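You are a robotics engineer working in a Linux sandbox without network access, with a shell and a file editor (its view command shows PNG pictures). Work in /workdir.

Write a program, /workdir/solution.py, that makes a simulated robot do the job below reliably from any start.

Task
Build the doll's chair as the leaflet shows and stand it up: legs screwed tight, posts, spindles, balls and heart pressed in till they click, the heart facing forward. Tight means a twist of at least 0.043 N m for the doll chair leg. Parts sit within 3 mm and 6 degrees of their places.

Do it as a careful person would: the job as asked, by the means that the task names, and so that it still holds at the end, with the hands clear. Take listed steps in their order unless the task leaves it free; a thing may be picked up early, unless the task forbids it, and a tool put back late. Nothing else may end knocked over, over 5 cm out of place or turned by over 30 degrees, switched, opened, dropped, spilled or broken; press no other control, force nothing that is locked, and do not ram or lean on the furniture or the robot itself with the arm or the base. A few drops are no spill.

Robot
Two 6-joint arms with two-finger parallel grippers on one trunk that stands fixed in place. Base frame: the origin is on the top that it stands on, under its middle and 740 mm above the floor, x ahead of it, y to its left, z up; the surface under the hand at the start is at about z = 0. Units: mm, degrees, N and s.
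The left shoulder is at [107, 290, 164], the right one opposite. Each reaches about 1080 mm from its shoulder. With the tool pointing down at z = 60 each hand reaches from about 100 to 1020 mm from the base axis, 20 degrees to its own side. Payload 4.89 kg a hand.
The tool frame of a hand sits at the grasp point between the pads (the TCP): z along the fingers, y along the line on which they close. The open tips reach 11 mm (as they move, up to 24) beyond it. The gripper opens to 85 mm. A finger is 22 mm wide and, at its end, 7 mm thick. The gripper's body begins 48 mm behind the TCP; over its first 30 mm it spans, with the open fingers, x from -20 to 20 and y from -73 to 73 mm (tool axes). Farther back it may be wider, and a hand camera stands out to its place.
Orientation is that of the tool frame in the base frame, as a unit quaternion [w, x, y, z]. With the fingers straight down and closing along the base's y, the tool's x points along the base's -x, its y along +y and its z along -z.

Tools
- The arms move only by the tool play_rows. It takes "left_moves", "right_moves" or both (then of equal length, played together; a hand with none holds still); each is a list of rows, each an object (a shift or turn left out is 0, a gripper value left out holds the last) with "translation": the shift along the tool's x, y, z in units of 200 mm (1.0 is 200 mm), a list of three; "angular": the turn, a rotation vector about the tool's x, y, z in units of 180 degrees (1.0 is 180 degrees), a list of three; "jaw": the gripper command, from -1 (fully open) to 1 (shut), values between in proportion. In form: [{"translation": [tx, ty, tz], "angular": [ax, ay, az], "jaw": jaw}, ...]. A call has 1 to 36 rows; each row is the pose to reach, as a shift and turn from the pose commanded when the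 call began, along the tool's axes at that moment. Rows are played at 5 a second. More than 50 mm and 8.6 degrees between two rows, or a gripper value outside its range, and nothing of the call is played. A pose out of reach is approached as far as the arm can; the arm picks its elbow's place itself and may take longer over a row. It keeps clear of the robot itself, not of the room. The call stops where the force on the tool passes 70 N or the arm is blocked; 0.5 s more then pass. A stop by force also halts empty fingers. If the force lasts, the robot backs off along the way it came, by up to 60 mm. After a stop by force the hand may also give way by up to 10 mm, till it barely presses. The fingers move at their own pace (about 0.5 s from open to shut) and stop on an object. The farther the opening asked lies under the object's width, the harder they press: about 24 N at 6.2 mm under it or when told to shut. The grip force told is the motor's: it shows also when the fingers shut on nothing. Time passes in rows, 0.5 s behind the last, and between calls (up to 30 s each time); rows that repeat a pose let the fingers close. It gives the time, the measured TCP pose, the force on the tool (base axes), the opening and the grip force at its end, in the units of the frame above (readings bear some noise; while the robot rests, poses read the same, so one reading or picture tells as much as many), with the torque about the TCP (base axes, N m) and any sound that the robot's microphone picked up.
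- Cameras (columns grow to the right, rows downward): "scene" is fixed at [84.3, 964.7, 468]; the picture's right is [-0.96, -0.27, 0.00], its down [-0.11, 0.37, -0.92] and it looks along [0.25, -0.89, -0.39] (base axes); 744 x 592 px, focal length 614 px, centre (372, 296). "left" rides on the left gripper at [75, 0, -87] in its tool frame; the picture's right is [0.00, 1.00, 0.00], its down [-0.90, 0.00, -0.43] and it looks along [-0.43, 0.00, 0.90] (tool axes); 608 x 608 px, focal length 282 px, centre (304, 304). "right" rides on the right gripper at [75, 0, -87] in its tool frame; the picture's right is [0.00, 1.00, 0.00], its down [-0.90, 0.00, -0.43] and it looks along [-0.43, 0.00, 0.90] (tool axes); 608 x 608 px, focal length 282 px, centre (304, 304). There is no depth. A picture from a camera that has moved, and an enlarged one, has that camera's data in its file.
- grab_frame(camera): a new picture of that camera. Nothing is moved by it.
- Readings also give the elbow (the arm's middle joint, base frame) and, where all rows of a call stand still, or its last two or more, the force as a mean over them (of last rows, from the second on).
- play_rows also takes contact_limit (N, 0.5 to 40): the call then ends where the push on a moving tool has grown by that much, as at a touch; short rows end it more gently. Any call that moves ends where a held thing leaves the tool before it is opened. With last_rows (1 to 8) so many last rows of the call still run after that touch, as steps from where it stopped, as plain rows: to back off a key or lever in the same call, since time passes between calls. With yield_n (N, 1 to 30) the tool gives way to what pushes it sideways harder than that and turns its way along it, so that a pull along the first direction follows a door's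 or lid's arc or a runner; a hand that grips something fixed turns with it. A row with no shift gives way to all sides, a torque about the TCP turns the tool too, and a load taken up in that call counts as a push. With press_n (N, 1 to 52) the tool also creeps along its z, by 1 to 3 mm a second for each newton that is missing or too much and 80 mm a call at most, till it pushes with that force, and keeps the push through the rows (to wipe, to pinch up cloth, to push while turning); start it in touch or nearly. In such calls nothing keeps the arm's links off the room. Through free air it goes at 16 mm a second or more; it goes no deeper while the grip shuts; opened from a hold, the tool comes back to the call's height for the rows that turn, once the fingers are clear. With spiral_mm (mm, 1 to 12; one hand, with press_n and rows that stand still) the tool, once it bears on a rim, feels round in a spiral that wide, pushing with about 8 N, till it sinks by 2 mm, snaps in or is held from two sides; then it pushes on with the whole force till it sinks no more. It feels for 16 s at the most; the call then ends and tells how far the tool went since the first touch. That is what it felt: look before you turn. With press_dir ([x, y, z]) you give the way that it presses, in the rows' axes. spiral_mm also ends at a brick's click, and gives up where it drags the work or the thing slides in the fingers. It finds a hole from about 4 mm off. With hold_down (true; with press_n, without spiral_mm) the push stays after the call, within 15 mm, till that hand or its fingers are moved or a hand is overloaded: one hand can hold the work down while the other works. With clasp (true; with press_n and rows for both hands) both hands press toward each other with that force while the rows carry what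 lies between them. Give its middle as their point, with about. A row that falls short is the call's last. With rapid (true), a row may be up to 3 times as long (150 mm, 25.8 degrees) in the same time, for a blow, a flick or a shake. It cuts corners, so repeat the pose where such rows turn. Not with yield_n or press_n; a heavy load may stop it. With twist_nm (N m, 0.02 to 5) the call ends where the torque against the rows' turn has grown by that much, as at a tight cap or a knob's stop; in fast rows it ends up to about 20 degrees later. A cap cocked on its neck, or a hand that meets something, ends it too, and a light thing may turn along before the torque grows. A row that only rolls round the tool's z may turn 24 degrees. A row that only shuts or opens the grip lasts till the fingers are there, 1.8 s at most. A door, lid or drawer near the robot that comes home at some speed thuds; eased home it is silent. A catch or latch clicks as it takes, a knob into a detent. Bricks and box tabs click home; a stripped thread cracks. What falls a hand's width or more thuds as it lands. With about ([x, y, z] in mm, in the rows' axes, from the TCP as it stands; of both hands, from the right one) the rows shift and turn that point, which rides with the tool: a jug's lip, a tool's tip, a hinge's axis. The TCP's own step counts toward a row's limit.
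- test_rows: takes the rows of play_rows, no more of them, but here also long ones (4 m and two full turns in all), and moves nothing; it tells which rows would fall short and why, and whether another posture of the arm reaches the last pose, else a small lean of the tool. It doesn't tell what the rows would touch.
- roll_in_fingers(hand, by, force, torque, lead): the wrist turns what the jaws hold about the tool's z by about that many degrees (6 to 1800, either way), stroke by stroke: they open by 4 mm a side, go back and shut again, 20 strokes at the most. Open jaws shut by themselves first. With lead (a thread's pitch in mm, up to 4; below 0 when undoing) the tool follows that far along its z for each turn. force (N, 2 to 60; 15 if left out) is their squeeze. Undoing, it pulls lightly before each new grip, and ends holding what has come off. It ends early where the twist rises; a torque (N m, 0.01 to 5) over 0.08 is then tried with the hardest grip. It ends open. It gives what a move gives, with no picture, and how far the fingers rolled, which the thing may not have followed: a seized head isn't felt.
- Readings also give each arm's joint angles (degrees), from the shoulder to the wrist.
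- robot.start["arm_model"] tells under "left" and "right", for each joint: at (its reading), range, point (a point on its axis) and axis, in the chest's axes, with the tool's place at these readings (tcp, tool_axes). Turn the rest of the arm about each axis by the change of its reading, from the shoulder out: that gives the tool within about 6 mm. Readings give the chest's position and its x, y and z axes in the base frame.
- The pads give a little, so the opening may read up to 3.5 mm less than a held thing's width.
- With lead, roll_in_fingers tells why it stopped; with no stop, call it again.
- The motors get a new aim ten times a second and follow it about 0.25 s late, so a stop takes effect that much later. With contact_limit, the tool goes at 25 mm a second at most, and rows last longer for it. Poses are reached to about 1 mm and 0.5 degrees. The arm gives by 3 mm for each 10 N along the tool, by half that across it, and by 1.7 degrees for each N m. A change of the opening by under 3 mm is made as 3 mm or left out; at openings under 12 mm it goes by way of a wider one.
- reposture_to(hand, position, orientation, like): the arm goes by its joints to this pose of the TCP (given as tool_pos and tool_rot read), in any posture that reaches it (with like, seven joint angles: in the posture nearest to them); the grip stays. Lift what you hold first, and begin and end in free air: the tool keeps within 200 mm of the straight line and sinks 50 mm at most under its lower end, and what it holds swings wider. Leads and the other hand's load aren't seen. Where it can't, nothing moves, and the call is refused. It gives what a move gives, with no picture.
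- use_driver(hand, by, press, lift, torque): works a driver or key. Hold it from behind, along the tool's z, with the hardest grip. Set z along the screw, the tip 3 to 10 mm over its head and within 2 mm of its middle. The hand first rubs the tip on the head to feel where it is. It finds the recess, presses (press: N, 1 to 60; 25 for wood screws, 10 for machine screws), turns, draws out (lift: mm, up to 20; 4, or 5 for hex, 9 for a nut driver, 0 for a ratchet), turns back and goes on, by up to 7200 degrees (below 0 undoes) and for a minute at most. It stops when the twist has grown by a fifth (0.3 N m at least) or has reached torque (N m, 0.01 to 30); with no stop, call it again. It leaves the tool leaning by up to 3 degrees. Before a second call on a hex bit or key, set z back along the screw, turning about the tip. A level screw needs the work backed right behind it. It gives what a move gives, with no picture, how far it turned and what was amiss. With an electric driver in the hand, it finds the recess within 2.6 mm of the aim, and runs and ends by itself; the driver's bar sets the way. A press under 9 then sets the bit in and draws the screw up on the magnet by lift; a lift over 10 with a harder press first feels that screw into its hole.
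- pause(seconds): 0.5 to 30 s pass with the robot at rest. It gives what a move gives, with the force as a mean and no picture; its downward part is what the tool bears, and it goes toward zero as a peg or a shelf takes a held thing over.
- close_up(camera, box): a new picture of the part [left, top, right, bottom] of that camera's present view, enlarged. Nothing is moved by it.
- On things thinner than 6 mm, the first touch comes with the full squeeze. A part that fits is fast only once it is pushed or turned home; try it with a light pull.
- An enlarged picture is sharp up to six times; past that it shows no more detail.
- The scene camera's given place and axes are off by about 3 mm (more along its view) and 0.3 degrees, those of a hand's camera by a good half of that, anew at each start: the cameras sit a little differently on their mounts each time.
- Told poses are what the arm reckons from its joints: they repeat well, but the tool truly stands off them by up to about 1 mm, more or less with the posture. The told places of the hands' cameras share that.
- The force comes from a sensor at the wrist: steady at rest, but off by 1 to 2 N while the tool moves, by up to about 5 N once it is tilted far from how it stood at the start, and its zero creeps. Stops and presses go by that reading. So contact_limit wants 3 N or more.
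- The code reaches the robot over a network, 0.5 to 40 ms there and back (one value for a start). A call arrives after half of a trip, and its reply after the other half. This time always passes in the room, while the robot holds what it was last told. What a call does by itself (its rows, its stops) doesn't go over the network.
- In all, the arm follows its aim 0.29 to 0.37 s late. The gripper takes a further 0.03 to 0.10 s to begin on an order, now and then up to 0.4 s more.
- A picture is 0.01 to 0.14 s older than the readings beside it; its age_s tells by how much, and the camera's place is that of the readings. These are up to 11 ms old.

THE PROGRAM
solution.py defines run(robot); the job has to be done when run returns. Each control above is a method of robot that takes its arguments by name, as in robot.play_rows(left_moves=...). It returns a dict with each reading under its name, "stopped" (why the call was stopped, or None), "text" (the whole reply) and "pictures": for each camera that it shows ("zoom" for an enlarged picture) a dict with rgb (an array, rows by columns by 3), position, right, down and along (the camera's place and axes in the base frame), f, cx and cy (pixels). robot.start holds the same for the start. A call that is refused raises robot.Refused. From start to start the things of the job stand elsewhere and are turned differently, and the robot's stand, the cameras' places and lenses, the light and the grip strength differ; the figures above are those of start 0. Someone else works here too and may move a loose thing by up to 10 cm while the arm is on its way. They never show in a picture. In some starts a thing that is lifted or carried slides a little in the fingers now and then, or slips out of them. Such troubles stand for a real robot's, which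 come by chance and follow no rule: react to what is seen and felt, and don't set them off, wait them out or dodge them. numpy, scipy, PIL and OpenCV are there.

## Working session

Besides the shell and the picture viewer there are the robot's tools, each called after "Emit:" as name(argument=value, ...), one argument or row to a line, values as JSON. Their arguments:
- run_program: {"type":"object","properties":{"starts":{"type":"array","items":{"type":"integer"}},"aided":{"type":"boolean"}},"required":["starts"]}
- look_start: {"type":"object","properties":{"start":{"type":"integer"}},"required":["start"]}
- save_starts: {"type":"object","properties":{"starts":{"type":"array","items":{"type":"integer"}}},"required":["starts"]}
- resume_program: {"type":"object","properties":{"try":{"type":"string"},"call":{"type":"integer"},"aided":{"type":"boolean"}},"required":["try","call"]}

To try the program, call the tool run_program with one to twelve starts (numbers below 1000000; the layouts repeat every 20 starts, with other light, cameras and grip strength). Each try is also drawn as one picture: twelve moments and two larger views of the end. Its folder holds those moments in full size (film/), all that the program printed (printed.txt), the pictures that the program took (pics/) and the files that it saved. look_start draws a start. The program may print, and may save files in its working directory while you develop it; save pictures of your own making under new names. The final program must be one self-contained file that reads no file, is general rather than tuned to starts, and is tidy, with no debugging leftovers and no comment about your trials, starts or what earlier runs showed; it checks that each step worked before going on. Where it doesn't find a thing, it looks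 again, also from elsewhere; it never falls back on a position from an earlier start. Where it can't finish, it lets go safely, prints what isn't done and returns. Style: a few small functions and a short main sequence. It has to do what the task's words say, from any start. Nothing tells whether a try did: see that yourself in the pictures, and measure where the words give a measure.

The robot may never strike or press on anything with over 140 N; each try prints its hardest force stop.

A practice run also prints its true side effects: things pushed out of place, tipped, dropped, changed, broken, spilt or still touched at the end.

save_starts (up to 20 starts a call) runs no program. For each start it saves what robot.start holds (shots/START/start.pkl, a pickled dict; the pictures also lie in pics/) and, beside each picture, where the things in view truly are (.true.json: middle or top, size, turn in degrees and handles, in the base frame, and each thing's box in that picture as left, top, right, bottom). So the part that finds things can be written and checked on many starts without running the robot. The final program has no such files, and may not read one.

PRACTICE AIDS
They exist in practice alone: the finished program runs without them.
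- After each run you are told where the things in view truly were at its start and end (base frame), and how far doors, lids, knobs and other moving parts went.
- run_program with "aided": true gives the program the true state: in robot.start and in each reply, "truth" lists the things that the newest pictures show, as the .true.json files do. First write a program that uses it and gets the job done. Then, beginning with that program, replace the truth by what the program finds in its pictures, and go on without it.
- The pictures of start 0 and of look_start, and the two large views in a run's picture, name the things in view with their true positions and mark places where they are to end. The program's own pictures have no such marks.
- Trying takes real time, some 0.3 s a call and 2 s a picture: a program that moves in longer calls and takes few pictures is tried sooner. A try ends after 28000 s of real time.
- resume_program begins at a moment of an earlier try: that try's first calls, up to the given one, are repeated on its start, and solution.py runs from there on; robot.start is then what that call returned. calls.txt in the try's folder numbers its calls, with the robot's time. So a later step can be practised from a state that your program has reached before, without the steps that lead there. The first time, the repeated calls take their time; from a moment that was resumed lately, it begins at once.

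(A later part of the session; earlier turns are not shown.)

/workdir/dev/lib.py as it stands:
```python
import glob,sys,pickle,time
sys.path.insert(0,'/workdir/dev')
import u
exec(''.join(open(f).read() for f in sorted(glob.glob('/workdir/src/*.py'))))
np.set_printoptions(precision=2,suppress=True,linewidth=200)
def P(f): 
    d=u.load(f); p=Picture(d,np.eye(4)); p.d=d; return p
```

```bash
cd /workdir; cat src/f*.py src/h*.py; cat dev/t5.py; cat dev/mk
```

```text
# ---------------------------------------------------------------- finding the parts

LOOKOUTS = (  # rounds of places for the hands to look from
    {"right": [(280, -160), (430, -40)], "left": [(280, 190), (440, 205)]},
    {"right": [(240, -210), (330, 160)], "left": [(240, 220), (340, -100)]},
    {"right": [(400, -330), (560, -200)], "left": [(300, 620), (520, 450)]},
)
HALVES = ([0, 0, 338, 338], [270, 0, 608, 338])  # the parts of a hand's picture that the fingers leave free
TILTS = np.array([pose()] + [turn(apply(turn(Z, way), X), tilt) for way in range(0, 360, 15) for tilt in (9, 15)])


def view_from_above(shop, point, distance):
    """Bring a hand's camera over a point, with the least turning."""
    views = []
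    for arm in shop.arms:
        obstacles = shop.obstacles(arm, planned=True)
        for offset, yaw in product((50, 75 + distance / 3), range(0, 360, 30)):
            tool = flat(point, yaw) @ DOWN @ pose((-offset, 0, -distance))
            angles = arm.chain.solve(tool)
            if arm.room(angles, obstacles, arm.opening, arm.burden, margin=20) > 0:
                views.append((offset + np.abs(angles - arm.angles).sum() + 500 * bool(arm.load), arm, tool))
    if not views:
        raise Trouble(f"no hand can look at {point.round()}")
    _, arm, tool = min(views, key=lambda view: view[0])
    shop.use(arm).travel(tool)
    return arm


def sight(arm, part, outlines, reach, least=0.18):
    """Set a part's exact frame, from an enlarged picture in which it shows at least so well."""
    picture = arm.look(apply(part.frame, np.vstack(outlines)), max(reach[:2]))
    frame, score = refine(picture, outlines, part.frame, reach)
    probes = apply(frame, part.kind.probes)
    plausible = np.any(picture.tinted(part.kind.tint, probes) | ~picture.shows(probes))
    if score < least * (1 if plausible else 2):
        raise Trouble(f"the {part.kind.name} is not where it was")
    part.frame = frame
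    return picture


def sight_waiting(arm, part, least=0.18):
    """Sight a part that is to be taken; the edges of a lying rod are too much like those of its shadow."""
    kind = part.kind
    if part.upright or not kind.long:
        return sight(arm, part, kind.head, (10, 10, 0 if kind.round else 10), least)
    picture = arm.look(apply(part.frame, kind.outline), 45)
    steps, axis = lattice([0], span(16, 0.5), span(8, 0.5)), kind.bulk[:, :3]
    shares = picture.ridge(kind, spread(slides(part.frame, steps, kind.middle), axis), part.frame[:3, 2]).mean(1)
    if shares.max() < least:
        raise Trouble(f"the {kind.name} is not where it was")
    part.frame = slides(part.frame, steps[shares > 0.9 * shares.max()].mean(0, keepdims=True), kind.middle)[0]
    return picture


def fit_profile(picture, kind, frame, steps):
    """How well a lying part's profile shows at best within some steps of a frame, and where."""
    frames, (slack, faint) = slides(frame, steps, kind.middle), (0.3, 0.06) if kind.long else (0.5, 0.02)
    scores = np.mean([picture.match(side, frames, slack, 12, faint) for side in kind.sides(frame)], 0)
    scores += 0 if kind.long else picture.match(kind.head[0], frames, slack)
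    return scores.max(), frames[scores.argmax()]


def tell_ends(picture, part):
    """Tell which end of a fallen rod is its stud. Gives how well its profile shows."""
    kind, fits = part.kind, []
    for start in (part.frame, part.frame @ pose(kind.middle) @ OVER @ pose(-kind.middle)):
        _, rough = fit_profile(picture, kind, start, lattice(span(40, 0.5), span(3, 0.5), span(5, 0.5)))
        fits.append(fit_profile(picture, kind, rough, lattice(span(1, 0.1), span(0.5, 0.1), span(0.5, 0.1))))
    score, part.frame = max(fits, key=lambda fit: fit[0])
    return score


def tell_stance(picture, part):
    """Tell which way the stud of a ball or the heart points; one that shows none stands on it."""
    kind, place = part.kind, at(apply(part.frame, part.kind.grip * Z), 0)
    reach, start = (2.5, 0.12) if kind is BALL else (7, 0.3)
    standing, score = refine(picture, kind.head, flat(place, heading(part.frame[:, 0])), (2, 2, 0))
    fits = [(score + start, standing)]
    for lying, yaw in product(kind.fallen, range(0, 360, 4)):
        frame = flat(place, yaw) @ pose(-at(apply(lying, kind.grip * Z), 0)) @ lying
        fits.append(fit_profile(picture, kind, frame, lattice(span(reach, 0.5), span(reach, 0.5))))
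    part.frame = max(fits, key=lambda fit: fit[0])[1]


def confirm(shop, part):
    """Take a closer look at a loose part."""
    kind = part.kind
    arm = view_from_above(shop, at(apply(part.frame, kind.middle), 0), 330)
    if kind.long:
        tell_ends(sight_waiting(arm, part, 0.33), part)
        if tell_ends(arm.look(apply(part.frame, kind.outline), 14), part) < 0.37 and kind is LEG:
            raise Trouble("that piece of wood is no leg")
    else:
        if kind is not RAIL:
            tell_stance(sight_waiting(arm, part, 0.1), part)
        sight_waiting(arm, part, 0.42 if kind is BALL or part.upright else 0.33)


def find_holder(shop, pictures, kind):
    """A holder and the parts that stand or lean in it."""
    fits = []
    for frame, yaw in product(scan(pictures, kind, pose(), 6), (0, 180)):
        near = slides(frame @ turn(Z, yaw), lattice(span(16, 2), span(16, 2), span(4, 2)), 0 * Z)
        parts = sum(rate(pictures, inside, near @ pose(place), 3) for inside, place in kind.slots)
        merits = (parts + 1) * rate(pictures, kind, near, 3)
        moved = norm(origin(frame) - shop.holders.get(kind, np.inf))
        fits.append((merits.max() * (1 + 0.6 * np.exp(-moved / 100)), near[merits.argmax()]))
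    for merit, frame in sorted(fits, key=lambda fit: fit[0])[-1:]:
        shop.parts.append(Part(kind, frame))
        if merit > 0.7:
            shop.holders[kind] = origin(frame)
        found = []
        for inside, place in kind.slots:
            stances = frame @ pose(place + inside.peg * Z) @ TILTS @ pose(-inside.peg * Z)
            credits = [credit(pictures, inside, stance) - 0.1 * (stance[2, 2] < 0.999) for stance in stances]
            found.append((max(credits), Part(inside, stances[np.argmax(credits)])))
        for earned, part in sorted(found, key=lambda item: -item[0]):
            if earned > 0.14 and shop.lacks(part.kind):
                shop.parts.append(part)


def find_seat(shop, pictures):
    """The seat; its outline is much the same every way round, its holes and parts are not."""
    fitted, fits = len(shop.seat.fitted), []
    for attitude in [UPTURNED] * (fitted <= 4) + [STANDING] * (fitted >= 4):
        for frame, yaw in product(scan(pictures, SEAT, attitude, 1), (0, 90, 180, 270)):
            picture = min(pictures, key=lambda p: norm(p.project(origin(frame)) - p.rgb.shape[0] / 2))
            fits.append(refine(picture, landmarks(shop, attitude is STANDING), frame @ turn(Z, yaw), (15, 15, 6)))
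    frame, score = max(fits, key=lambda fit: fit[1], default=(None, 0))
    if score > 0.18:
        shop.seat.frame = frame
        shop.parts.append(shop.seat)


def fallen_rods(shop, pictures, kind):
    """Frames for rods outside their holes, each worked out from three closer looks."""
    fitted = [Part(kind, shop.seat.frame @ socket) for its, socket in shop.seat.fitted if its is kind]
    known = np.vstack([MAST] + [carried(part.frame, part.bulk) for part in shop.parts + fitted if part.kind.grip])
    for frame in stray_rods(shop, [picture.without(known) for picture in pictures], kind, 0.6)[:4]:
        middle, views = apply(frame, kind.middle), []
        for offset in lathe((0, 80))[::12]:
            with suppress(Trouble):
                views.append(view_from_above(shop, at(middle, 0) + offset, 330).look([middle], 130).without(known))
        yield from stray_rods(shop, views, kind, 1.4)[:1]


def likely_places(shop, pictures, kind, anywhere):
    """Frames at which a part may stand on the table, and then those where it may have fallen."""
    if not kind.long:
        yield from scan(pictures, kind, pose(), 7)
    if anywhere and kind.long:
        yield from fallen_rods(shop, pictures, kind)
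    elif anywhere:
        for ground in shop.boards:
            corners = apply(ground.frame, ground.kind.outline)
            area = np.c_[corners.min(0), corners.max(0)]
            yield from scan(pictures, kind, pose(area[2, 1] * Z) @ kind.fallen[0], 2, area[:2])
        yield from scan(pictures, kind, kind.fallen[0], 5)


def find_loose(shop, pictures, kind, anywhere):
    """The parts of a kind that stand or lie about."""
    parts = (Part(kind, frame) for frame in likely_places(shop, pictures, kind, anywhere))
    while shop.lacks(kind) and (part := next(parts, None)):
        with suppress(Trouble):
            if gap(spheres(apply(part.frame, [kind.middle]), 1), shop.known) > 0:
                confirm(shop, part)
                shop.parts.append(part)


def apart(some, others):
    """Those spheres that are well away from the others."""
    return some[(cdist(some[:, :3], others[:, :3]) - others[:, 3]).min(1) > 25]


def sound_out(shop, arm, pictures):
    """Spheres on whatever stands up from the table in a hand's latest pictures, by two more from close by."""
    start = arm.here
    for x in (-28, 28):
        arm.move(pose((x, -np.sign(origin(arm.chain.base)[1]) * 35, 0)) @ start, rest=2)
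        pictures = pictures + [arm.zoom(box) for box in HALVES]
    robot = [np.vstack([each.bulk(each.angles), [*origin(each.chain.base), 220]]) for each in shop.arms]
    return apart(spheres(np.vstack([raised_points(*pictures[half::2]) for half in (0, 1)]), 5), np.vstack(robot))


def look_round(shop, lookouts, pictures, clutter):
    """Add to the pictures of the table and to the clutter seen on it."""
    for arm in (shop.right, shop.left):
        for place in lookouts[arm.name]:
            with suppress(Trouble):
                shop.use(arm).travel(pose(at(place, 430)) @ DOWN)
                pictures += [arm.zoom(box) for box in HALVES]
                if place == lookouts[arm.name][-1]:
                    clutter.append(sound_out(shop, arm, pictures[-2:]))
    if not pictures:
        raise Trouble("no hand can look at the table")


def take_stock(shop, pictures, kinds, anywhere):
    """Find the seat, the holders and some kinds of parts: where they stand, or anywhere they may have fallen."""
    shop.parts = [part for part in (shop.left.load, shop.right.load, shop.begun) if part]
    find_seat(shop, pictures)
    for kind in HOLDERS:
        find_holder(shop, pictures, kind)
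    for kind in kinds if shop.seat in shop.parts else []:
        find_loose(shop, pictures, kind, anywhere)


def survey(shop, anywhere=False):
    """Find afresh what is needed for the legs, or else for the back, looking from more and more places."""
    kinds = [LEG] if shop.next is LEG else list(dict.fromkeys(kind for kind, _ in shop.to_do))
    pictures, clutter = [], [UNSEEN]
    if not anywhere:
        shop.earlier = pictures
    for lookouts in LOOKOUTS:
        look_round(shop, lookouts, pictures, clutter)
        shop.clutter = np.vstack(clutter)
        take_stock(shop, pictures, kinds, anywhere)
        shop.clutter = apart(shop.clutter, shop.known)
        if not any(map(shop.lacks, [SEAT, *kinds])):
            return
    for kind in (SEAT, *kinds[:1]):
        if all(part.kind is not kind for part in shop.parts):
            raise Trouble(f"no {kind.name} is to be seen")


def hole(kind, socket):
    return apply(socket, lathe((kind.peg, kind.bore)))


def landmarks(shop, standing):
    """Outlines that show from above on the chair as far as it is built, in the seat's frame."""
    kinds = (LEG,) if not standing else (RAIL, BALL, HEART) if len(shop.to_do) < 4 else (POST, SPINDLE)
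    return ([SEAT.outline] * 2 + [hole(kind, socket) for kind, socket in shop.to_do if kind in kinds]
            + [apply(socket, shape) for kind, socket in shop.seat.fitted if kind in kinds for shape in kind.head[-2:]])


def sight_chair(shop, arm):
    return sight(arm, shop.seat, landmarks(shop, shop.seat.upright), (15, 15, 8))


def view_sockets(shop, arm, roll, height):
    """A picture of the upturned seat, and the pixels of its four sockets in it."""
    angles = arm.chain.solve(pose(origin(shop.seat.frame) + height * Z) @ DOWN)
    if angles is None:
        raise Trouble(f"the {arm.name} hand does not reach the seat")
    shop.use(arm).travel(arm.chain.tool(np.r_[angles[:5], roll]) @ pose(-50 * X), opening=30)
    picture = sight_chair(shop, arm)
    rings = [hole(*item) for item in PLAN[:4]]
    fits = [refine(picture, [ring], shop.seat.frame, (4, 4, 0)) for ring in rings]
    if min(score for _, score in fits) < 0.4:
        raise Trouble("the seat is not where it was")
    return picture, picture.project([apply(fit[0], ring.mean(0)) for fit, ring in zip(fits, rings)])


def calibrate(shop, arm):
    """Find how a hand's camera sits on its mount: the sockets must come out at the same places from all sides."""
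    stations = sorted(zip((-135, -45, 45, 135), (260, 130, 260, 130)), reverse=bool(arm.angles[5] > 0))
    views = [view_sockets(shop, arm, *station) for station in stations]

    def misfit(step):
        for picture, _ in views:
            picture.camera = picture.told @ pose(step[:3]) @ turn(step[3:])
        places = np.array([picture.on_level(pixels, SEAT.girth[0]) for picture, pixels in views])
        return np.r_[(places - places.mean(0)).ravel(), 0.15 * step / (2, 2, 4, 0.2, 0.2, 0.2)]

    best = least_squares(misfit, np.zeros(6))
    if np.abs(best.fun).max() > 1:
        raise Trouble("the seat moved while it was looked at")
    arm.correction = pose(best.x[:3]) @ turn(best.x[3:])


# ---------------------------------------------------------------- the job

TRIES = 7


def persist(shop, step, *arguments):
    """Do a step. After trouble, look at the table afresh and try again, every other time with a new grip."""
    for attempt in range(TRIES):
        try:
            if attempt:
                for arm in shop.arms:
                    if arm.load is shop.seat or (arm.load and attempt % 2 == 0):
                        put_back(shop, arm)
                survey(shop, anywhere=True)
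            return step(shop, *arguments)
        except (Trouble, shop.robot.Refused) as trouble:
            print(f"Trouble: {trouble}.")
    raise Trouble(f"{TRIES} tries in a row failed")


def prepare(shop):
    for arm in shop.arms:
        arm.unfold()
    persist(shop, survey)
    for arm in (shop.right, shop.left):
        persist(shop, calibrate, arm)


def check_chair(shop):
    """See that the chair stands, with its rail, balls and heart on."""
    arm = view_from_above(shop, apply(shop.seat.frame, RAIL_PLACE), 150)
    sight_chair(shop, arm)
    for kind, socket in PLAN[-4:]:
        sight(arm, Part(kind, shop.seat.frame @ socket), kind.head[:1], (3, 3, 0))


def clear_hands(shop):
    for arm in sorted(shop.arms, key=lambda arm: not arm.load):
        with suppress(Trouble, shop.robot.Refused):
            if arm.load:
                put_back(shop, arm)
            arm.park()


def run(robot):
    shop = Shop(robot)
    try:
        prepare(shop)
        while shop.next is LEG:
            persist(shop, fit)
        persist(shop, survey)
        persist(shop, stand_up)
        while shop.to_do:
            persist(shop, fit)
        check_chair(shop)
        print("The chair is built.")
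    except (Trouble, robot.Refused) as trouble:
        left = [kind.name for kind, _ in shop.to_do] + ["standing the chair up"] * (not shop.seat.upright)
        print(f"Stopped: {trouble}. Not done: {', '.join(left) or 'the last check'}.")
    clear_hands(shop)
# offline planning check on true layouts
from lib import *
import json
KN={'seat':SEAT,'leg':LEG,'post':POST,'spindle':SPINDLE,'rail':RAIL,'finial':BALL,'heart':HEART}
class Fake:
    def __init__(s,st): s.start=st
    def grab_frame(s,camera): return s.start
def world(i):
    st=pickle.load(open(f'/workdir/shots/{i}/start.pkl','rb')); shop=Shop(Fake(st)); T={}
    for f in glob.glob(f'/workdir/shots/{i}/pics/*.true.json'):
        for t in json.load(open(f))['things']: T[t['name'],tuple(t['centre'])]=t
    for t in T.values():
        k=KN.get(t['name'].split()[-1])
        if k is SEAT: shop.seat.frame=flat(at(t['centre'],0),t['yaw'])@UPTURNED; shop.parts.append(shop.seat)
        elif k: shop.parts.append(Part(k,flat(at(t['centre'],t['foot_top_z'][0]),t['yaw'])))
    L=np.array([origin(p.frame) for p in shop.parts if p.kind is LEG]); shop.parts.append(Part(HOLDERS[0],flat(at(L.mean(0),0),heading(L[1]-L[0]))))
    Q=np.array([origin(p.frame) for p in shop.parts if p.kind is POST]); shop.parts.append(Part(HOLDERS[1],flat(at(Q.mean(0),0),heading(Q[1]-Q[0]))@pose(-25*Y)))
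    for t in T.values():
        if t['name']=='chair leaflet': shop.clutter=carried(flat(at(t['centre'],0),t['yaw']),spheres(np.array([(x,y,(y+96)*265/193) for x in span(210,21) for y in span(96,12)]),5))
    shop.clutter=UNSEEN
    for n in('left','right'): st[n+'_joint angles']=np.insert(PARKED+(n=='left'),2,0)
    return shop
if __name__=='__main__':
  for i in map(int,sys.argv[1:]):
    shop=world(i); t0=time.time(); out=[]
    for n,(kind,socket) in enumerate(PLAN):
        try:
            if n==4:
                stand,grip,lg=choose_stand(shop); out.append(f'| {origin(shop.seat.frame)[:2]}->{origin(stand)[:2]} {heading(stand[:,0]):.0f} room{stand_room(shop,stand,grip,shop.things(shop.seat)):.0f}|')
                shop.seat.frame=stand
            if not any(p.kind is kind for p in shop.parts): out.append('?')
            else:
                arm,part,_,g=choose_grip(shop,shop.parts); shop.parts.remove(part); out.append(f"{kind.name[0]}{arm.name[0].upper()}"+('' if g[2,2]<-.999 else f"{np.degrees(np.arccos(-g[2,2])):.0f}"))
        except Trouble as e: out.append(f'!!{e} {[origin(p.frame)[:2].tolist() for p in shop.parts if p.kind is kind]}')
        shop.seat.fitted.append((kind,socket))
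    print(i,f'{time.time()-t0:.0f}s',*out,flush=True)
#!/bin/bash
# mk [final | resume-state-file]
cd /workdir; cat src/*.py > solution.py
if [ "$1" != final ]; then cat dev/footer.py >> solution.py; [ -n "$1" ] && sed -i "s#^RESUME=None#RESUME='/workdir/$1'#" solution.py; fi
python3 -m py_compile solution.py && wc -l solution.py
```

```bash
cd /workdir; cat src/g*.py
```

```text
# ---------------------------------------------------------------- choosing a grip

LEANS = ((0,), (12, -12), (24, -24), (40, -40))  # of a hand that has no room to be upright
ASLANT = -48  # the hand's lean against a part that it picks up from lying, so that it can then hold it upright
FAIR = -12  # a grip of less merit has failed before
LIFTED = pose(25 * Z)
ROLLS = lattice((-15, 15), (-15, 15))  # how a part may roll once it is laid down


def grip_of(kind, lean=0):
    """The tool's pose in the frame of a part that it takes as it stands."""
    return pose(kind.grip * Z) @ DOWN @ turn(Y, lean) @ pose(-kind.depth * Z)


def fallen_grip(part, lean):
    """A lying part is taken with the corners of the fingertips; the flat heart, with the very lowest."""
    kind, slant = part.kind, np.arccos(part.frame[2, 2]) + np.radians(lean)
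    shift = np.clip(14 * np.sin(slant), -8.5, 8.5) * (kind is HEART)
    depth = FINGERTIP - (min(kind.girth) / 2 - 1 - (11 - abs(shift)) * abs(np.sin(slant))) / np.cos(slant)
    return turn(Z, heading(-part.frame[2])) @ grip_of(kind, lean) @ pose((shift, 0, kind.depth - depth))


def girth(kind, grip):
    return np.abs(grip[:2, 1]) @ kind.girth


def beside(socket, offset, height):
    """A frame above a socket, shifted along its x and toward the chair's front."""
    return pose(-offset[1] * Y) @ socket @ pose((offset[0], 0, height))


def headroom(kind):
    """How far above its place a part clears its neighbours."""
    return kind.outline[:, 2].max() + kind.peg + 25


def ways_home(shop, arm, grip):
    """The turns of the next socket that suit its part and that the arm can give it; best first."""
    kind, socket = shop.to_do[0]
    obstacles, ways = shop.obstacles(arm, shop.begun, planned=True), []
    aslant = kind.long and grip[2, 2] > -0.95
    for spin in range(0, 360, 30) if kind is LEG else range(150, 400, 30) if aslant else (0, 180):
        way = socket @ turn(Z, spin)
        stations = [way @ pose(kind.peg * Z) @ grip, way @ grip @ BACKED]
        stations += [beside(way, kind.aside, height) @ grip for height in (kind.peg + 14, headroom(kind))]
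        postures = [arm.chain.solve(shop.seat.frame @ station) for station in stations]
        if all(arm.room(angles, obstacles, girth(kind, grip) + play) > (2 if aslant else -3) and abs(angles[5]) < 165
               for angles, play in product(postures, (0, 8))):
            ways.append((np.abs(postures[0] - arm.angles).sum(), way))
    return [way for _, way in sorted(ways, key=lambda item: item[0])]


def ways_to_take(arm, part, grip, obstacles):
    """A part's frames, turned to suit the hand, in which it can be taken; each with a merit."""
    opening = girth(part.kind, grip) + 14
    for spin in range(0, 360, 15 if part.kind.round else 180) if part.upright else [0]:
        frame = part.frame @ turn(Z, spin)
        tool = frame @ grip
        low, *higher = map(arm.chain.solve, (tool, tool @ pose(-60 * Z), LIFTED @ tool))
        room = arm.room(low, obstacles, opening)
        if room > part.upright and all(arm.room(angles, obstacles, opening) > 0 for angles in higher):
            failures = sum(np.allclose(tool, earlier, atol=(0.7, 0.7, 0.7, 20)) for earlier in arm.tried)
            effort = norm(origin(tool - arm.chain.base)) / 150 + abs(low[5] - arm.angles[5]) / 60 + arm.parked
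            yield min(room, 15) - effort - 30 * failures, frame


def grips(shop, parts, leans):
    """The ways to take one of some parts so that it can be fitted next: merit, arm, part, its frame, grip."""
    for arm, lean, part in product(shop.arms, leans, [part for part in parts if part.kind is shop.next]):
        grip = grip_of(part.kind, lean) if part.upright else fallen_grip(part, lean + ASLANT)
        if ways_home(shop, arm, grip):
            for merit, frame in ways_to_take(arm, part, grip, shop.obstacles(arm, part, planned=True)):
                yield merit, arm, part, frame, grip


def choose_grip(shop, parts):
    options = []
    for leans in LEANS:
        options += grips(shop, parts, leans)
        if any(option[0] > FAIR for option in options):
            break
    if not options:
        raise Trouble(f"no hand can take a {shop.next.name}")
    return max(options, key=lambda option: option[0])[1:]


def makeshift_grips(shop, part):
    """The ways to get hold of a part at all, wherever it offers itself."""
    kind, tilt = part.kind, np.degrees(np.arccos(part.frame[2, 2]))
    heights = np.linspace(18, kind.length - 15, 6) if kind.long else np.array([kind.grip])
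    heights = heights[heights * part.frame[2, 2] > np.max(heights * part.frame[2, 2]) - 25]
    sides = (0, 180, -40, 40, 140, 220) if kind is BALL else (0, 180)
    for arm, height, slant, side in product(shop.arms, heights, span(60, 20), sides):
        grip = pose((height - kind.grip) * Z) @ fallen_grip(part, slant - tilt) @ turn(Z, side)
        for merit, frame in ways_to_take(arm, part, grip, shop.obstacles(arm, part, planned=True)):
            yield merit - abs(slant) / 10 - abs(height - kind.middle[2]) / 30, arm, part, frame, grip


def way_out(shop, arm, part, frame, grip):
    """The hand's shortest level way with a part, to where it can be lifted; or None."""
    obstacles, load = shop.obstacles(arm, part, planned=True), carried(inv(grip), part.bulk)
    start = LIFTED @ frame @ grip
    for shift in sorted(lattice(span(180, 20), span(180, 20)), key=norm):
        way = glide(start, pose(shift) @ start, 15)
        if (all(arm.room(arm.chain.solve(tool), obstacles, 20, load - [0, 0, 0, 6]) > 0 for tool in way)
                and all(arm.room(arm.chain.solve(pose(rise * Z) @ way[-1]), obstacles, 20, load, rise / 12) > 0
                        for rise in range(0, 280, 40))):
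            return way
    return None


def open_place(shop, arm, part, frame, grip):
    """The nearest frame in which a hand can lay a part down so that it can be taken properly; or None."""
    kind, things, trial = part.kind, shop.things(part), copy(shop)
    trial.parts = [other for other in shop.parts if other is not part]
    middle, obstacles = apply(frame, kind.middle), trial.obstacles(arm, planned=True)
    grounded = pose(-at(middle, lowest(carried(frame, part.bulk)))) @ frame
    places = sorted(lattice(range(180, 500, 40), range(-200, 440, 40)), key=lambda place: norm(place - middle))
    for place, yaw in product(places, sorted(span(180, 30), key=abs)):
        goal = flat(place, yaw) @ grounded
        lying = flat(at(origin(goal), 0), heading(goal[:, 2]) - heading(kind.fallen[0][:, 2])) @ kind.fallen[0]
        if (gap(carried(lying, part.bulk), things) > 35
                and arm.room(arm.chain.solve(LIFTED @ goal @ grip), obstacles, 30) > 20
                and all(any(grips(trial, [Part(kind, pose(roll) @ lying)], LEANS[0])) for roll in ROLLS)):
            return goal
    return None


def choose_drag(shop):
    """A makeshift grip on a part that lies awkwardly, its way out, and a better place for it."""
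    options = [option for part in shop.parts if part.kind is shop.next for option in makeshift_grips(shop, part)]
    for _, *choice in sorted(options, key=lambda option: -option[0])[:12]:
        if (way := way_out(shop, *choice)) and (place := open_place(shop, *choice)) is not None:
            return choice, way, place
    raise Trouble(f"no hand can get at a {shop.next.name}")


# ---------------------------------------------------------------- fitting a part


def take(shop, arm, part, frame, grip):
    """Close a hand on a part."""
    part.frame = frame
    arm.tried.append(frame @ grip)
    shop.use(arm).travel(frame @ grip @ pose(-60 * Z), opening=girth(part.kind, grip) + 14)
    sight_waiting(arm, part)
    if part.upright:
        arm.move(part.frame @ grip @ BACKED, rest=0)
        arm.ease(part.frame @ grip)
    else:
        arm.move(pose(14 * Z) @ part.frame @ grip, step=10, rest=2, contact_limit=6)
        if arm.touch(22):
            arm.shift(1.5 * Z, rest=2)
            part.frame = arm.tool @ inv(grip)
    arm.grasp(part, girth(part.kind, grip))
    return arm


def lift(arm, way):
    arm.move(LIFTED @ arm.here, step=7, rest=0)
    if way:
        arm.move(way[-1], step=15)
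    return arm


def draw_out(shop):
    """Bring a part that lies awkwardly into the open."""
    choice, way, place = choose_drag(shop)
    arm = take(shop, *choice)
    part, arm.source = arm.load, place
    put_back(shop, lift(arm, way))
    confirm(shop, part)


def pick(shop):
    if not any(merit > FAIR or part.upright for merit, _, part, *_ in grips(shop, shop.parts, sum(LEANS, ()))):
        draw_out(shop)
    choice = choose_grip(shop, shop.parts)
    return lift(take(shop, *choice), not shop.next.long and way_out(shop, *choice))


def put_back(shop, arm):
    """Set what a hand holds down where it was taken."""
    shop.use(arm).travel(LIFTED @ LIFTED @ arm.source @ inv(arm.hold))
    if arm.load.kind.long and arm.load.upright:
        with suppress(Trouble):
            feel_in(arm, arm.source)
    arm.touch(70)
    arm.let_go(16)


def sight_load(arm, least):
    """See how a part lies in the hand; a long one that is off has swung about the pads."""
    part, kind = arm.load, arm.load.kind
    reach, before = 26 if kind.long else 8, part.frame
    with suppress(Trouble):
        sight(arm, part, kind.foot, (*(reach - (reach - 2) * np.abs(arm.hold[1, :2])), 0), least)
        if kind.long:
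            offset = origin(inv(part.frame) @ before)[0]
            part.frame = part.frame @ turn(Y, np.degrees(offset / kind.grip) * (abs(offset) > 2.5))
        arm.hold = inv(arm.tool) @ part.frame


def carry(shop, arm):
    """Bring a part over the chair. Gives its socket, turned as the part is."""
    kind = arm.load.kind
    for socket in ways_home(shop, arm, inv(arm.hold)):
        above = shop.seat.frame @ beside(socket, kind.aside, headroom(kind)) @ inv(arm.hold)
        if shop.use(arm).route(above, arm.opening):
            arm.travel(above)
            return socket
    raise Trouble(f"the {arm.name} hand cannot bring the {kind.name} to its place")


def line_up(shop, arm, socket):
    """Feel and see exactly how a part and its hole lie. Gives its frame once it is home."""
    kind, seat = arm.load.kind, shop.seat
    if arm.sees(seat.frame, SEAT.probes):
        sight_chair(shop, arm)
    sight_load(arm, 0.3)
    feel_length(arm, seat.frame @ beside(socket, kind.spot or kind.aside, kind.peg))
    arm.ease(seat.frame @ beside(socket, kind.aside, kind.peg + 10) @ inv(arm.hold), rest=4)
    if not kind.bore:
        sight_chair(shop, arm)
    elif arm.sees(seat.frame, hole(kind, socket)):
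        sight(arm, seat, [hole(kind, socket)], (8, 8, 0), 0.4)
    sight_load(arm, 0.15)
    return seat.frame @ socket


def feel_length(arm, spot):
    """Set a part on a known spot, to tell how far it sticks out of the hand."""
    arm.move(pose(42 * Z) @ spot @ inv(arm.hold), step=30)
    if not arm.touch(58):
        raise Trouble(f"the {arm.load.kind.name} did not meet the chair")
    arm.hold = inv(arm.tool) @ pose(origin(spot - arm.load.frame) * Z) @ arm.load.frame
    arm.shift(5 * Z, rest=0)


def feel_in(arm, home):
    """Try the hole and the spots round it till the part sinks in and meets the bottom."""
    part, kind = arm.load, arm.load.kind
    mouth = origin(home) + kind.peg * Z
    above = pose((kind.peg + 2.5) * Z) @ home @ inv(arm.hold)
    arm.ease(above)
    arm.settle(above)
    start, miss = arm.here, at(mouth - origin(part.frame), 0)
    spots = sorted(lattice(span(4, 1), span(4, 1)), key=lambda spot: norm((spot - miss) @ home[:3, :2] * [0.7, 1]))
    for spot in spots[:30]:
        arm.settle(pose(spot) @ start)
        if arm.touch(kind.peg + 8) and origin(part.frame)[2] < mouth[2] - kind.entry:
            return
        arm.move(pose(spot) @ start, rest=0)
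    raise Trouble(f"the {kind.name} did not find its hole")


def screw(shop, arm, home):
    """Turn a leg in, stroke by stroke, till it resists."""
    leg, side = arm.load, arm.chain.mirror[1, 1]
    arm.press(6)
    axis = at(origin(home), origin(leg.frame)[2])
    for stroke in range(9):
        arm.press(1)
        arm.release(12)
        upright = flat(axis + 100 * Z, heading(-arm.aim[:3, 0])) @ DOWN
        arm.move(upright, rest=0)
        arm.roll(-168 - side * arm.angles[5])
        arm.settle(pose(origin(upright), arm.aim[:3, :3]))
        arm.grasp(leg, 16)
        if arm.roll(168 - side * arm.angles[5], step=22 if stroke < 4 else 8, press_n=8, twist_nm=0.06):
            for _ in range(int(min(170 - side * arm.angles[5], 40) / 8)):
                arm.roll(8, step=4, press_n=12)
                if arm.read("torque")[2] > 0.08:
                    return
    raise Trouble("the leg did not get tight")


def press_home(shop, arm, home):
    """Push a part in, harder and harder, till it clicks."""
    for force in (12, 17, 21, 26):
        arm.press(force)
        if shop.clicked:
            return
    raise Trouble(f"the {arm.load.kind.name} did not click")


def seat_rail(shop, arm, home):
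    arm.press(12)
    if origin(arm.load.frame - home)[2] > 2:
        raise Trouble("the top rail did not go down")


def regrip(shop):
    """Take the part that is begun from above, and set it straight."""
    part = shop.begun
    home = part.frame = shop.seat.frame @ shop.to_do[0][1]
    choice, shop.begun = choose_grip(shop, [part]), None
    arm = take(shop, *choice)
    twist = 0 if part.kind.round else wrap(heading(home[:, 0]) - heading(part.frame[:, 0]), 180)
    arm.move(flat(at(origin(home), 0), twist) @ pose(-at(origin(part.frame), 0)) @ arm.here, step=3)
    shop.begun = part
    return arm, home


def begin(shop):
    """Set the next part into its hole. A hand that holds it aslant would tilt it by pressing, and grips anew."""
    arm = next((arm for arm in shop.arms if arm.load), None) or pick(shop)
    home = line_up(shop, arm, carry(shop, arm))
    shop.clicked = False
    feel_in(arm, home)
    shop.begun = arm.load
    if arm.hold[2, 2] > -0.85:
        arm.let_go()
        return regrip(shop)
    return arm, home


def fit(shop):
    """Fit the next part of the plan, or go on with one that is begun."""
    arm, home = regrip(shop) if shop.begun else begin(shop)
    try:
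        {LEG: screw, RAIL: seat_rail}.get(shop.next, press_home)(shop, arm, home)
        shop.parts.remove(shop.begun)
        shop.seat.fitted.append(shop.to_do[0])
        shop.begun = None
    finally:
        arm.press(1)
        arm.let_go()


# ---------------------------------------------------------------- standing the chair up

EDGE_GRIPS = [pose(62 * X, np.c_[side * Y, -side * Z, -X]) for side in (1, -1)]  # in the seat's frame
LEG_GRIPS = [socket @ turn(Z, heading(origin(inv(socket))) + spin) @ grip_of(LEG)
             for (_, socket), spin in product(PLAN[:2], (90, 270))]
IN_THE_AIR = pose(100 * Z)


def roll_way(arm, stand, grip):
    """The poses, last first, through which the hand turns the chair over; and that roll."""
    last = IN_THE_AIR @ stand @ grip
    angles = arm.chain.solve(last)
    roll = 180 * (1 if angles is None else np.sign(angles[5]) * arm.chain.mirror[1, 1])
    return [last @ turn(Z, -share * roll) for share in np.linspace(0, 1, 7)], roll


def stand_room(shop, stand, grip, things):
    """The least clearance while the left hand takes the chair over, turns it and sets it down at a place."""
    arm = shop.left
    room = arm.room(arm.chain.solve(stand @ grip), things, 30)
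    if room > 8:
        way, _ = roll_way(arm, stand, grip)
        chair = carried(inv(grip), shop.seat.bulk)
        rooms = [arm.room(arm.chain.solve(tool), things, 20, chair) for tool in way]
        rooms += [arm.room(arm.chain.solve(tool @ BACKED), things, 50) for tool in (way[-1], stand @ grip)]
        room = min(room, *rooms)
    return room


def giver_room(shop, leg_grip, stand, grip):
    """The least clearance while the right hand lifts the chair by a leg and hands it over."""
    arm, seat, taking = shop.right, shop.seat, roll_way(shop.left, stand, grip)[0][-1]
    stations = ((seat.frame, shop.things(seat)), (taking @ inv(grip), shop.left.bulk(shop.left.chain.solve(taking))))
    return min(arm.room(arm.chain.solve(pose(rise * Z) @ frame @ leg_grip), obstacles, 32)
               for (frame, obstacles), rise in product(stations, (0, 80)))


def can_finish(shop, stand, leans):
    """Whether the remaining parts can be taken and fitted with the chair at a place."""
    trial = copy(shop)
    trial.seat = Part(SEAT, stand, list(shop.seat.fitted))
    trial.parts = [trial.seat] + [part for part in shop.parts if part is not shop.seat]
    for item in shop.to_do:
        option = next(grips(trial, trial.parts, leans), None)
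        if option:
            trial.parts.remove(option[2])
        elif not trial.lacks(trial.next):
            return False
        trial.seat.fitted.append(item)
    return True


def choose_stand(shop):
    """Where the chair is to stand, its back toward the robot, and how the left and the right hand hold it."""
    above = [carried(IN_THE_AIR @ part.frame, part.bulk) for part in shop.parts if part.kind.grip]
    things, options = shop.things(shop.seat), []
    for place, yaw, grip in product(lattice(range(170, 480, 25), range(-60, 380, 25)), range(50, 130, 10), EDGE_GRIPS):
        stand = flat(place, yaw) @ STANDING
        room = gap(carried(stand, shop.seat.bulk), np.vstack([things, *above]))
        room = min(room, stand_room(shop, stand, grip, things)) if room > 8 else 0
        if room > 8 and not any(np.allclose(stand @ grip, old, atol=(0.3, 0.3, 0.3, 40)) for old in shop.left.tried):
            effort = norm(origin(stand - shop.seat.frame)[:2]) + abs(yaw - 90)
            options.append((min(room, 25) - effort / 25, stand, grip))
    options = sorted(options, key=lambda option: -option[0])[:60]
    for leans, (_, stand, grip) in product([*accumulate(LEANS), None], options):
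        rooms = [giver_room(shop, leg_grip, stand, grip) for leg_grip in LEG_GRIPS]
        if max(rooms) > 0 and (leans is None or can_finish(shop, stand, leans)):
            return stand, grip, LEG_GRIPS[np.argmax(np.minimum(rooms, 20))]
    raise Trouble("there is no room to stand the chair")


def lift_by_leg(shop, arm, grip):
    seat = shop.seat
    arm.travel(pose(80 * Z) @ seat.frame @ grip, opening=32)
    sight_chair(shop, arm)
    arm.move(pose(50 * Z) @ seat.frame @ grip, rest=0)
    arm.ease(seat.frame @ grip)
    arm.grasp(seat, LEG.girth[0])
    arm.shift(30 * Z, step=5, rest=0)


def hand_over(giver, taker, taking):
    taker.travel(taking @ BACKED, opening=60)
    try:
        taker.ease(taking)
        taker.grasp(giver.load, SEAT.girth[0])
    except Trouble:
        taker.let_go()
        raise
    giver.let_go(16)
    giver.park()


def stand_up(shop):
    """The right hand lifts the chair by a leg; the left one takes it by the edge, turns it over and sets it down."""
    giver, taker = shop.right, shop.left
    if shop.seat.upright:
        return
    stand, grip, leg_grip = choose_stand(shop)
    taker.tried.append(stand @ grip)
    way, roll = roll_way(taker, stand, grip)
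    shop.use(taker).fold(taker.chain.solve(way[-1])[0])
    lift_by_leg(shop, giver, leg_grip)
    giver.travel(way[-1] @ inv(grip) @ leg_grip)
    hand_over(giver, taker, way[-1])
    taker.hold, taker.source = inv(grip), stand
    taker.roll(roll, step=8)
    taker.move(pose(16 * Z) @ stand @ grip, step=20)
    if not taker.shift(-28 * Z, step=2, rest=0, contact_limit=4):
        raise Trouble("the chair did not meet the table")
    taker.let_go(25)
    shop.seat.frame = stand
```

```bash
cd /workdir/dev; (python3 t5.py 0 1 2 3 4 5 6 7 8 9 > o1.txt 2>&1 & python3 t5.py 10 11 12 13 14 15 16 17 18 19 > o2.txt 2>&1; wait); cat o1.txt o2.txt; ls inject.py; ./mk
```

```text
0 11s lL lL lR lR | [283.  86.]->[270. 115.] 60 room38| pR pR sR sR sR sR sR tR bL ? hL
1 22s lL lL lL lR | [341. 111.]->[345. 140.] 80 room16| pR pR sR sR sR sR sR tR bL bR hL
2 15s lL lL lL lR | [346.  37.]->[320.  40.] 80 room38| pR pR sR sR sR sR sR tL bL bL hR
3 36s lL lL lL lL | [398.  85.]->[395.  90.] 80 room38| pR pR sR sR sR sR sR tR bL bL12 hR12
4 62s lR lL lR lR | [323.  18.]->[245.  90.] 60 room27| pR pR sR sR sR sR sR tL bR bR12 hR
5 17s lL lL lL lL | [400. 141.]->[420. 165.] 90 room29| pR pR sR sR sR sR sR tL bL bR hR
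6 32s lL lL lL lL | [352.  95.]->[345.  90.] 80 room36| pR pR sR sR sR sR sR tR bL bL12 hL
7 17s lL lL lL lL | [324. -12.]->[320. -35.] 70 room38| pR pR sR sR sR sR sR tR bL bL hR
8 14s lL lL lL lL | [340.  67.]->[345.  65.] 80 room33| pR pR sR sR sR sR sR tL bL bL hL
9 12s lL lL lL lL | [388. -20.]->[395. -10.] 70 room25| pR pR sR sR sR sL sL tR bL bL hL
10 13s lL lL lL lL | [274. -35.]->[295. -35.] 70 room38| pR pL sR sR sR sL sL tR bL bR hL
11 13s lL lL lL lL | [361.  58.]->[345.  40.] 80 room28| pR pR sR sR sR sR sR tR bL bL hL
12 17s lL lL lL lL | [380. 186.]->[170. -10.] 50 room34| pL pL sR sL sL sR sR tL bL bR hL
13 15s lR lL lL12 lR24 | [398. 289.]->[395. 290.] 90 room38| pL pR sL sL sL sL sL tR bL bL hL
14 11s lL lL lL lL | [374.  21.]->[370.  40.] 70 room35| pR pR sR sR sR sR sR tL bL bR hL
15 33s lL lL lL lL | [374.  24.]->[370.  15.] 80 room36| pR pR sR sR sR sR sR tL bL bL12 hR12
16 15s lL lL lL lL | [381.  20.]->[345.  15.] 80 room24| pR pR sR sR sR sR sR tR bL bL hL
17 15s lL lL lR lR | [359.  68.]->[470. 240.] 110 room30| pL pR sR sR sR sL sL tR bR bR hL
18 14s lL lR lR lR | [352.  82.]->[370.  65.] 90 room38| pR pR sR sR sR sR sR tL bL bR hL
19 16s lL lL lR lR | [276.  -5.]->[420. 215.] 90 room38| pR pR sR sR sR sL sL tR bL bR hL
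1727 solution.pyls: cannot access 'inject.py': No such file or directory
```

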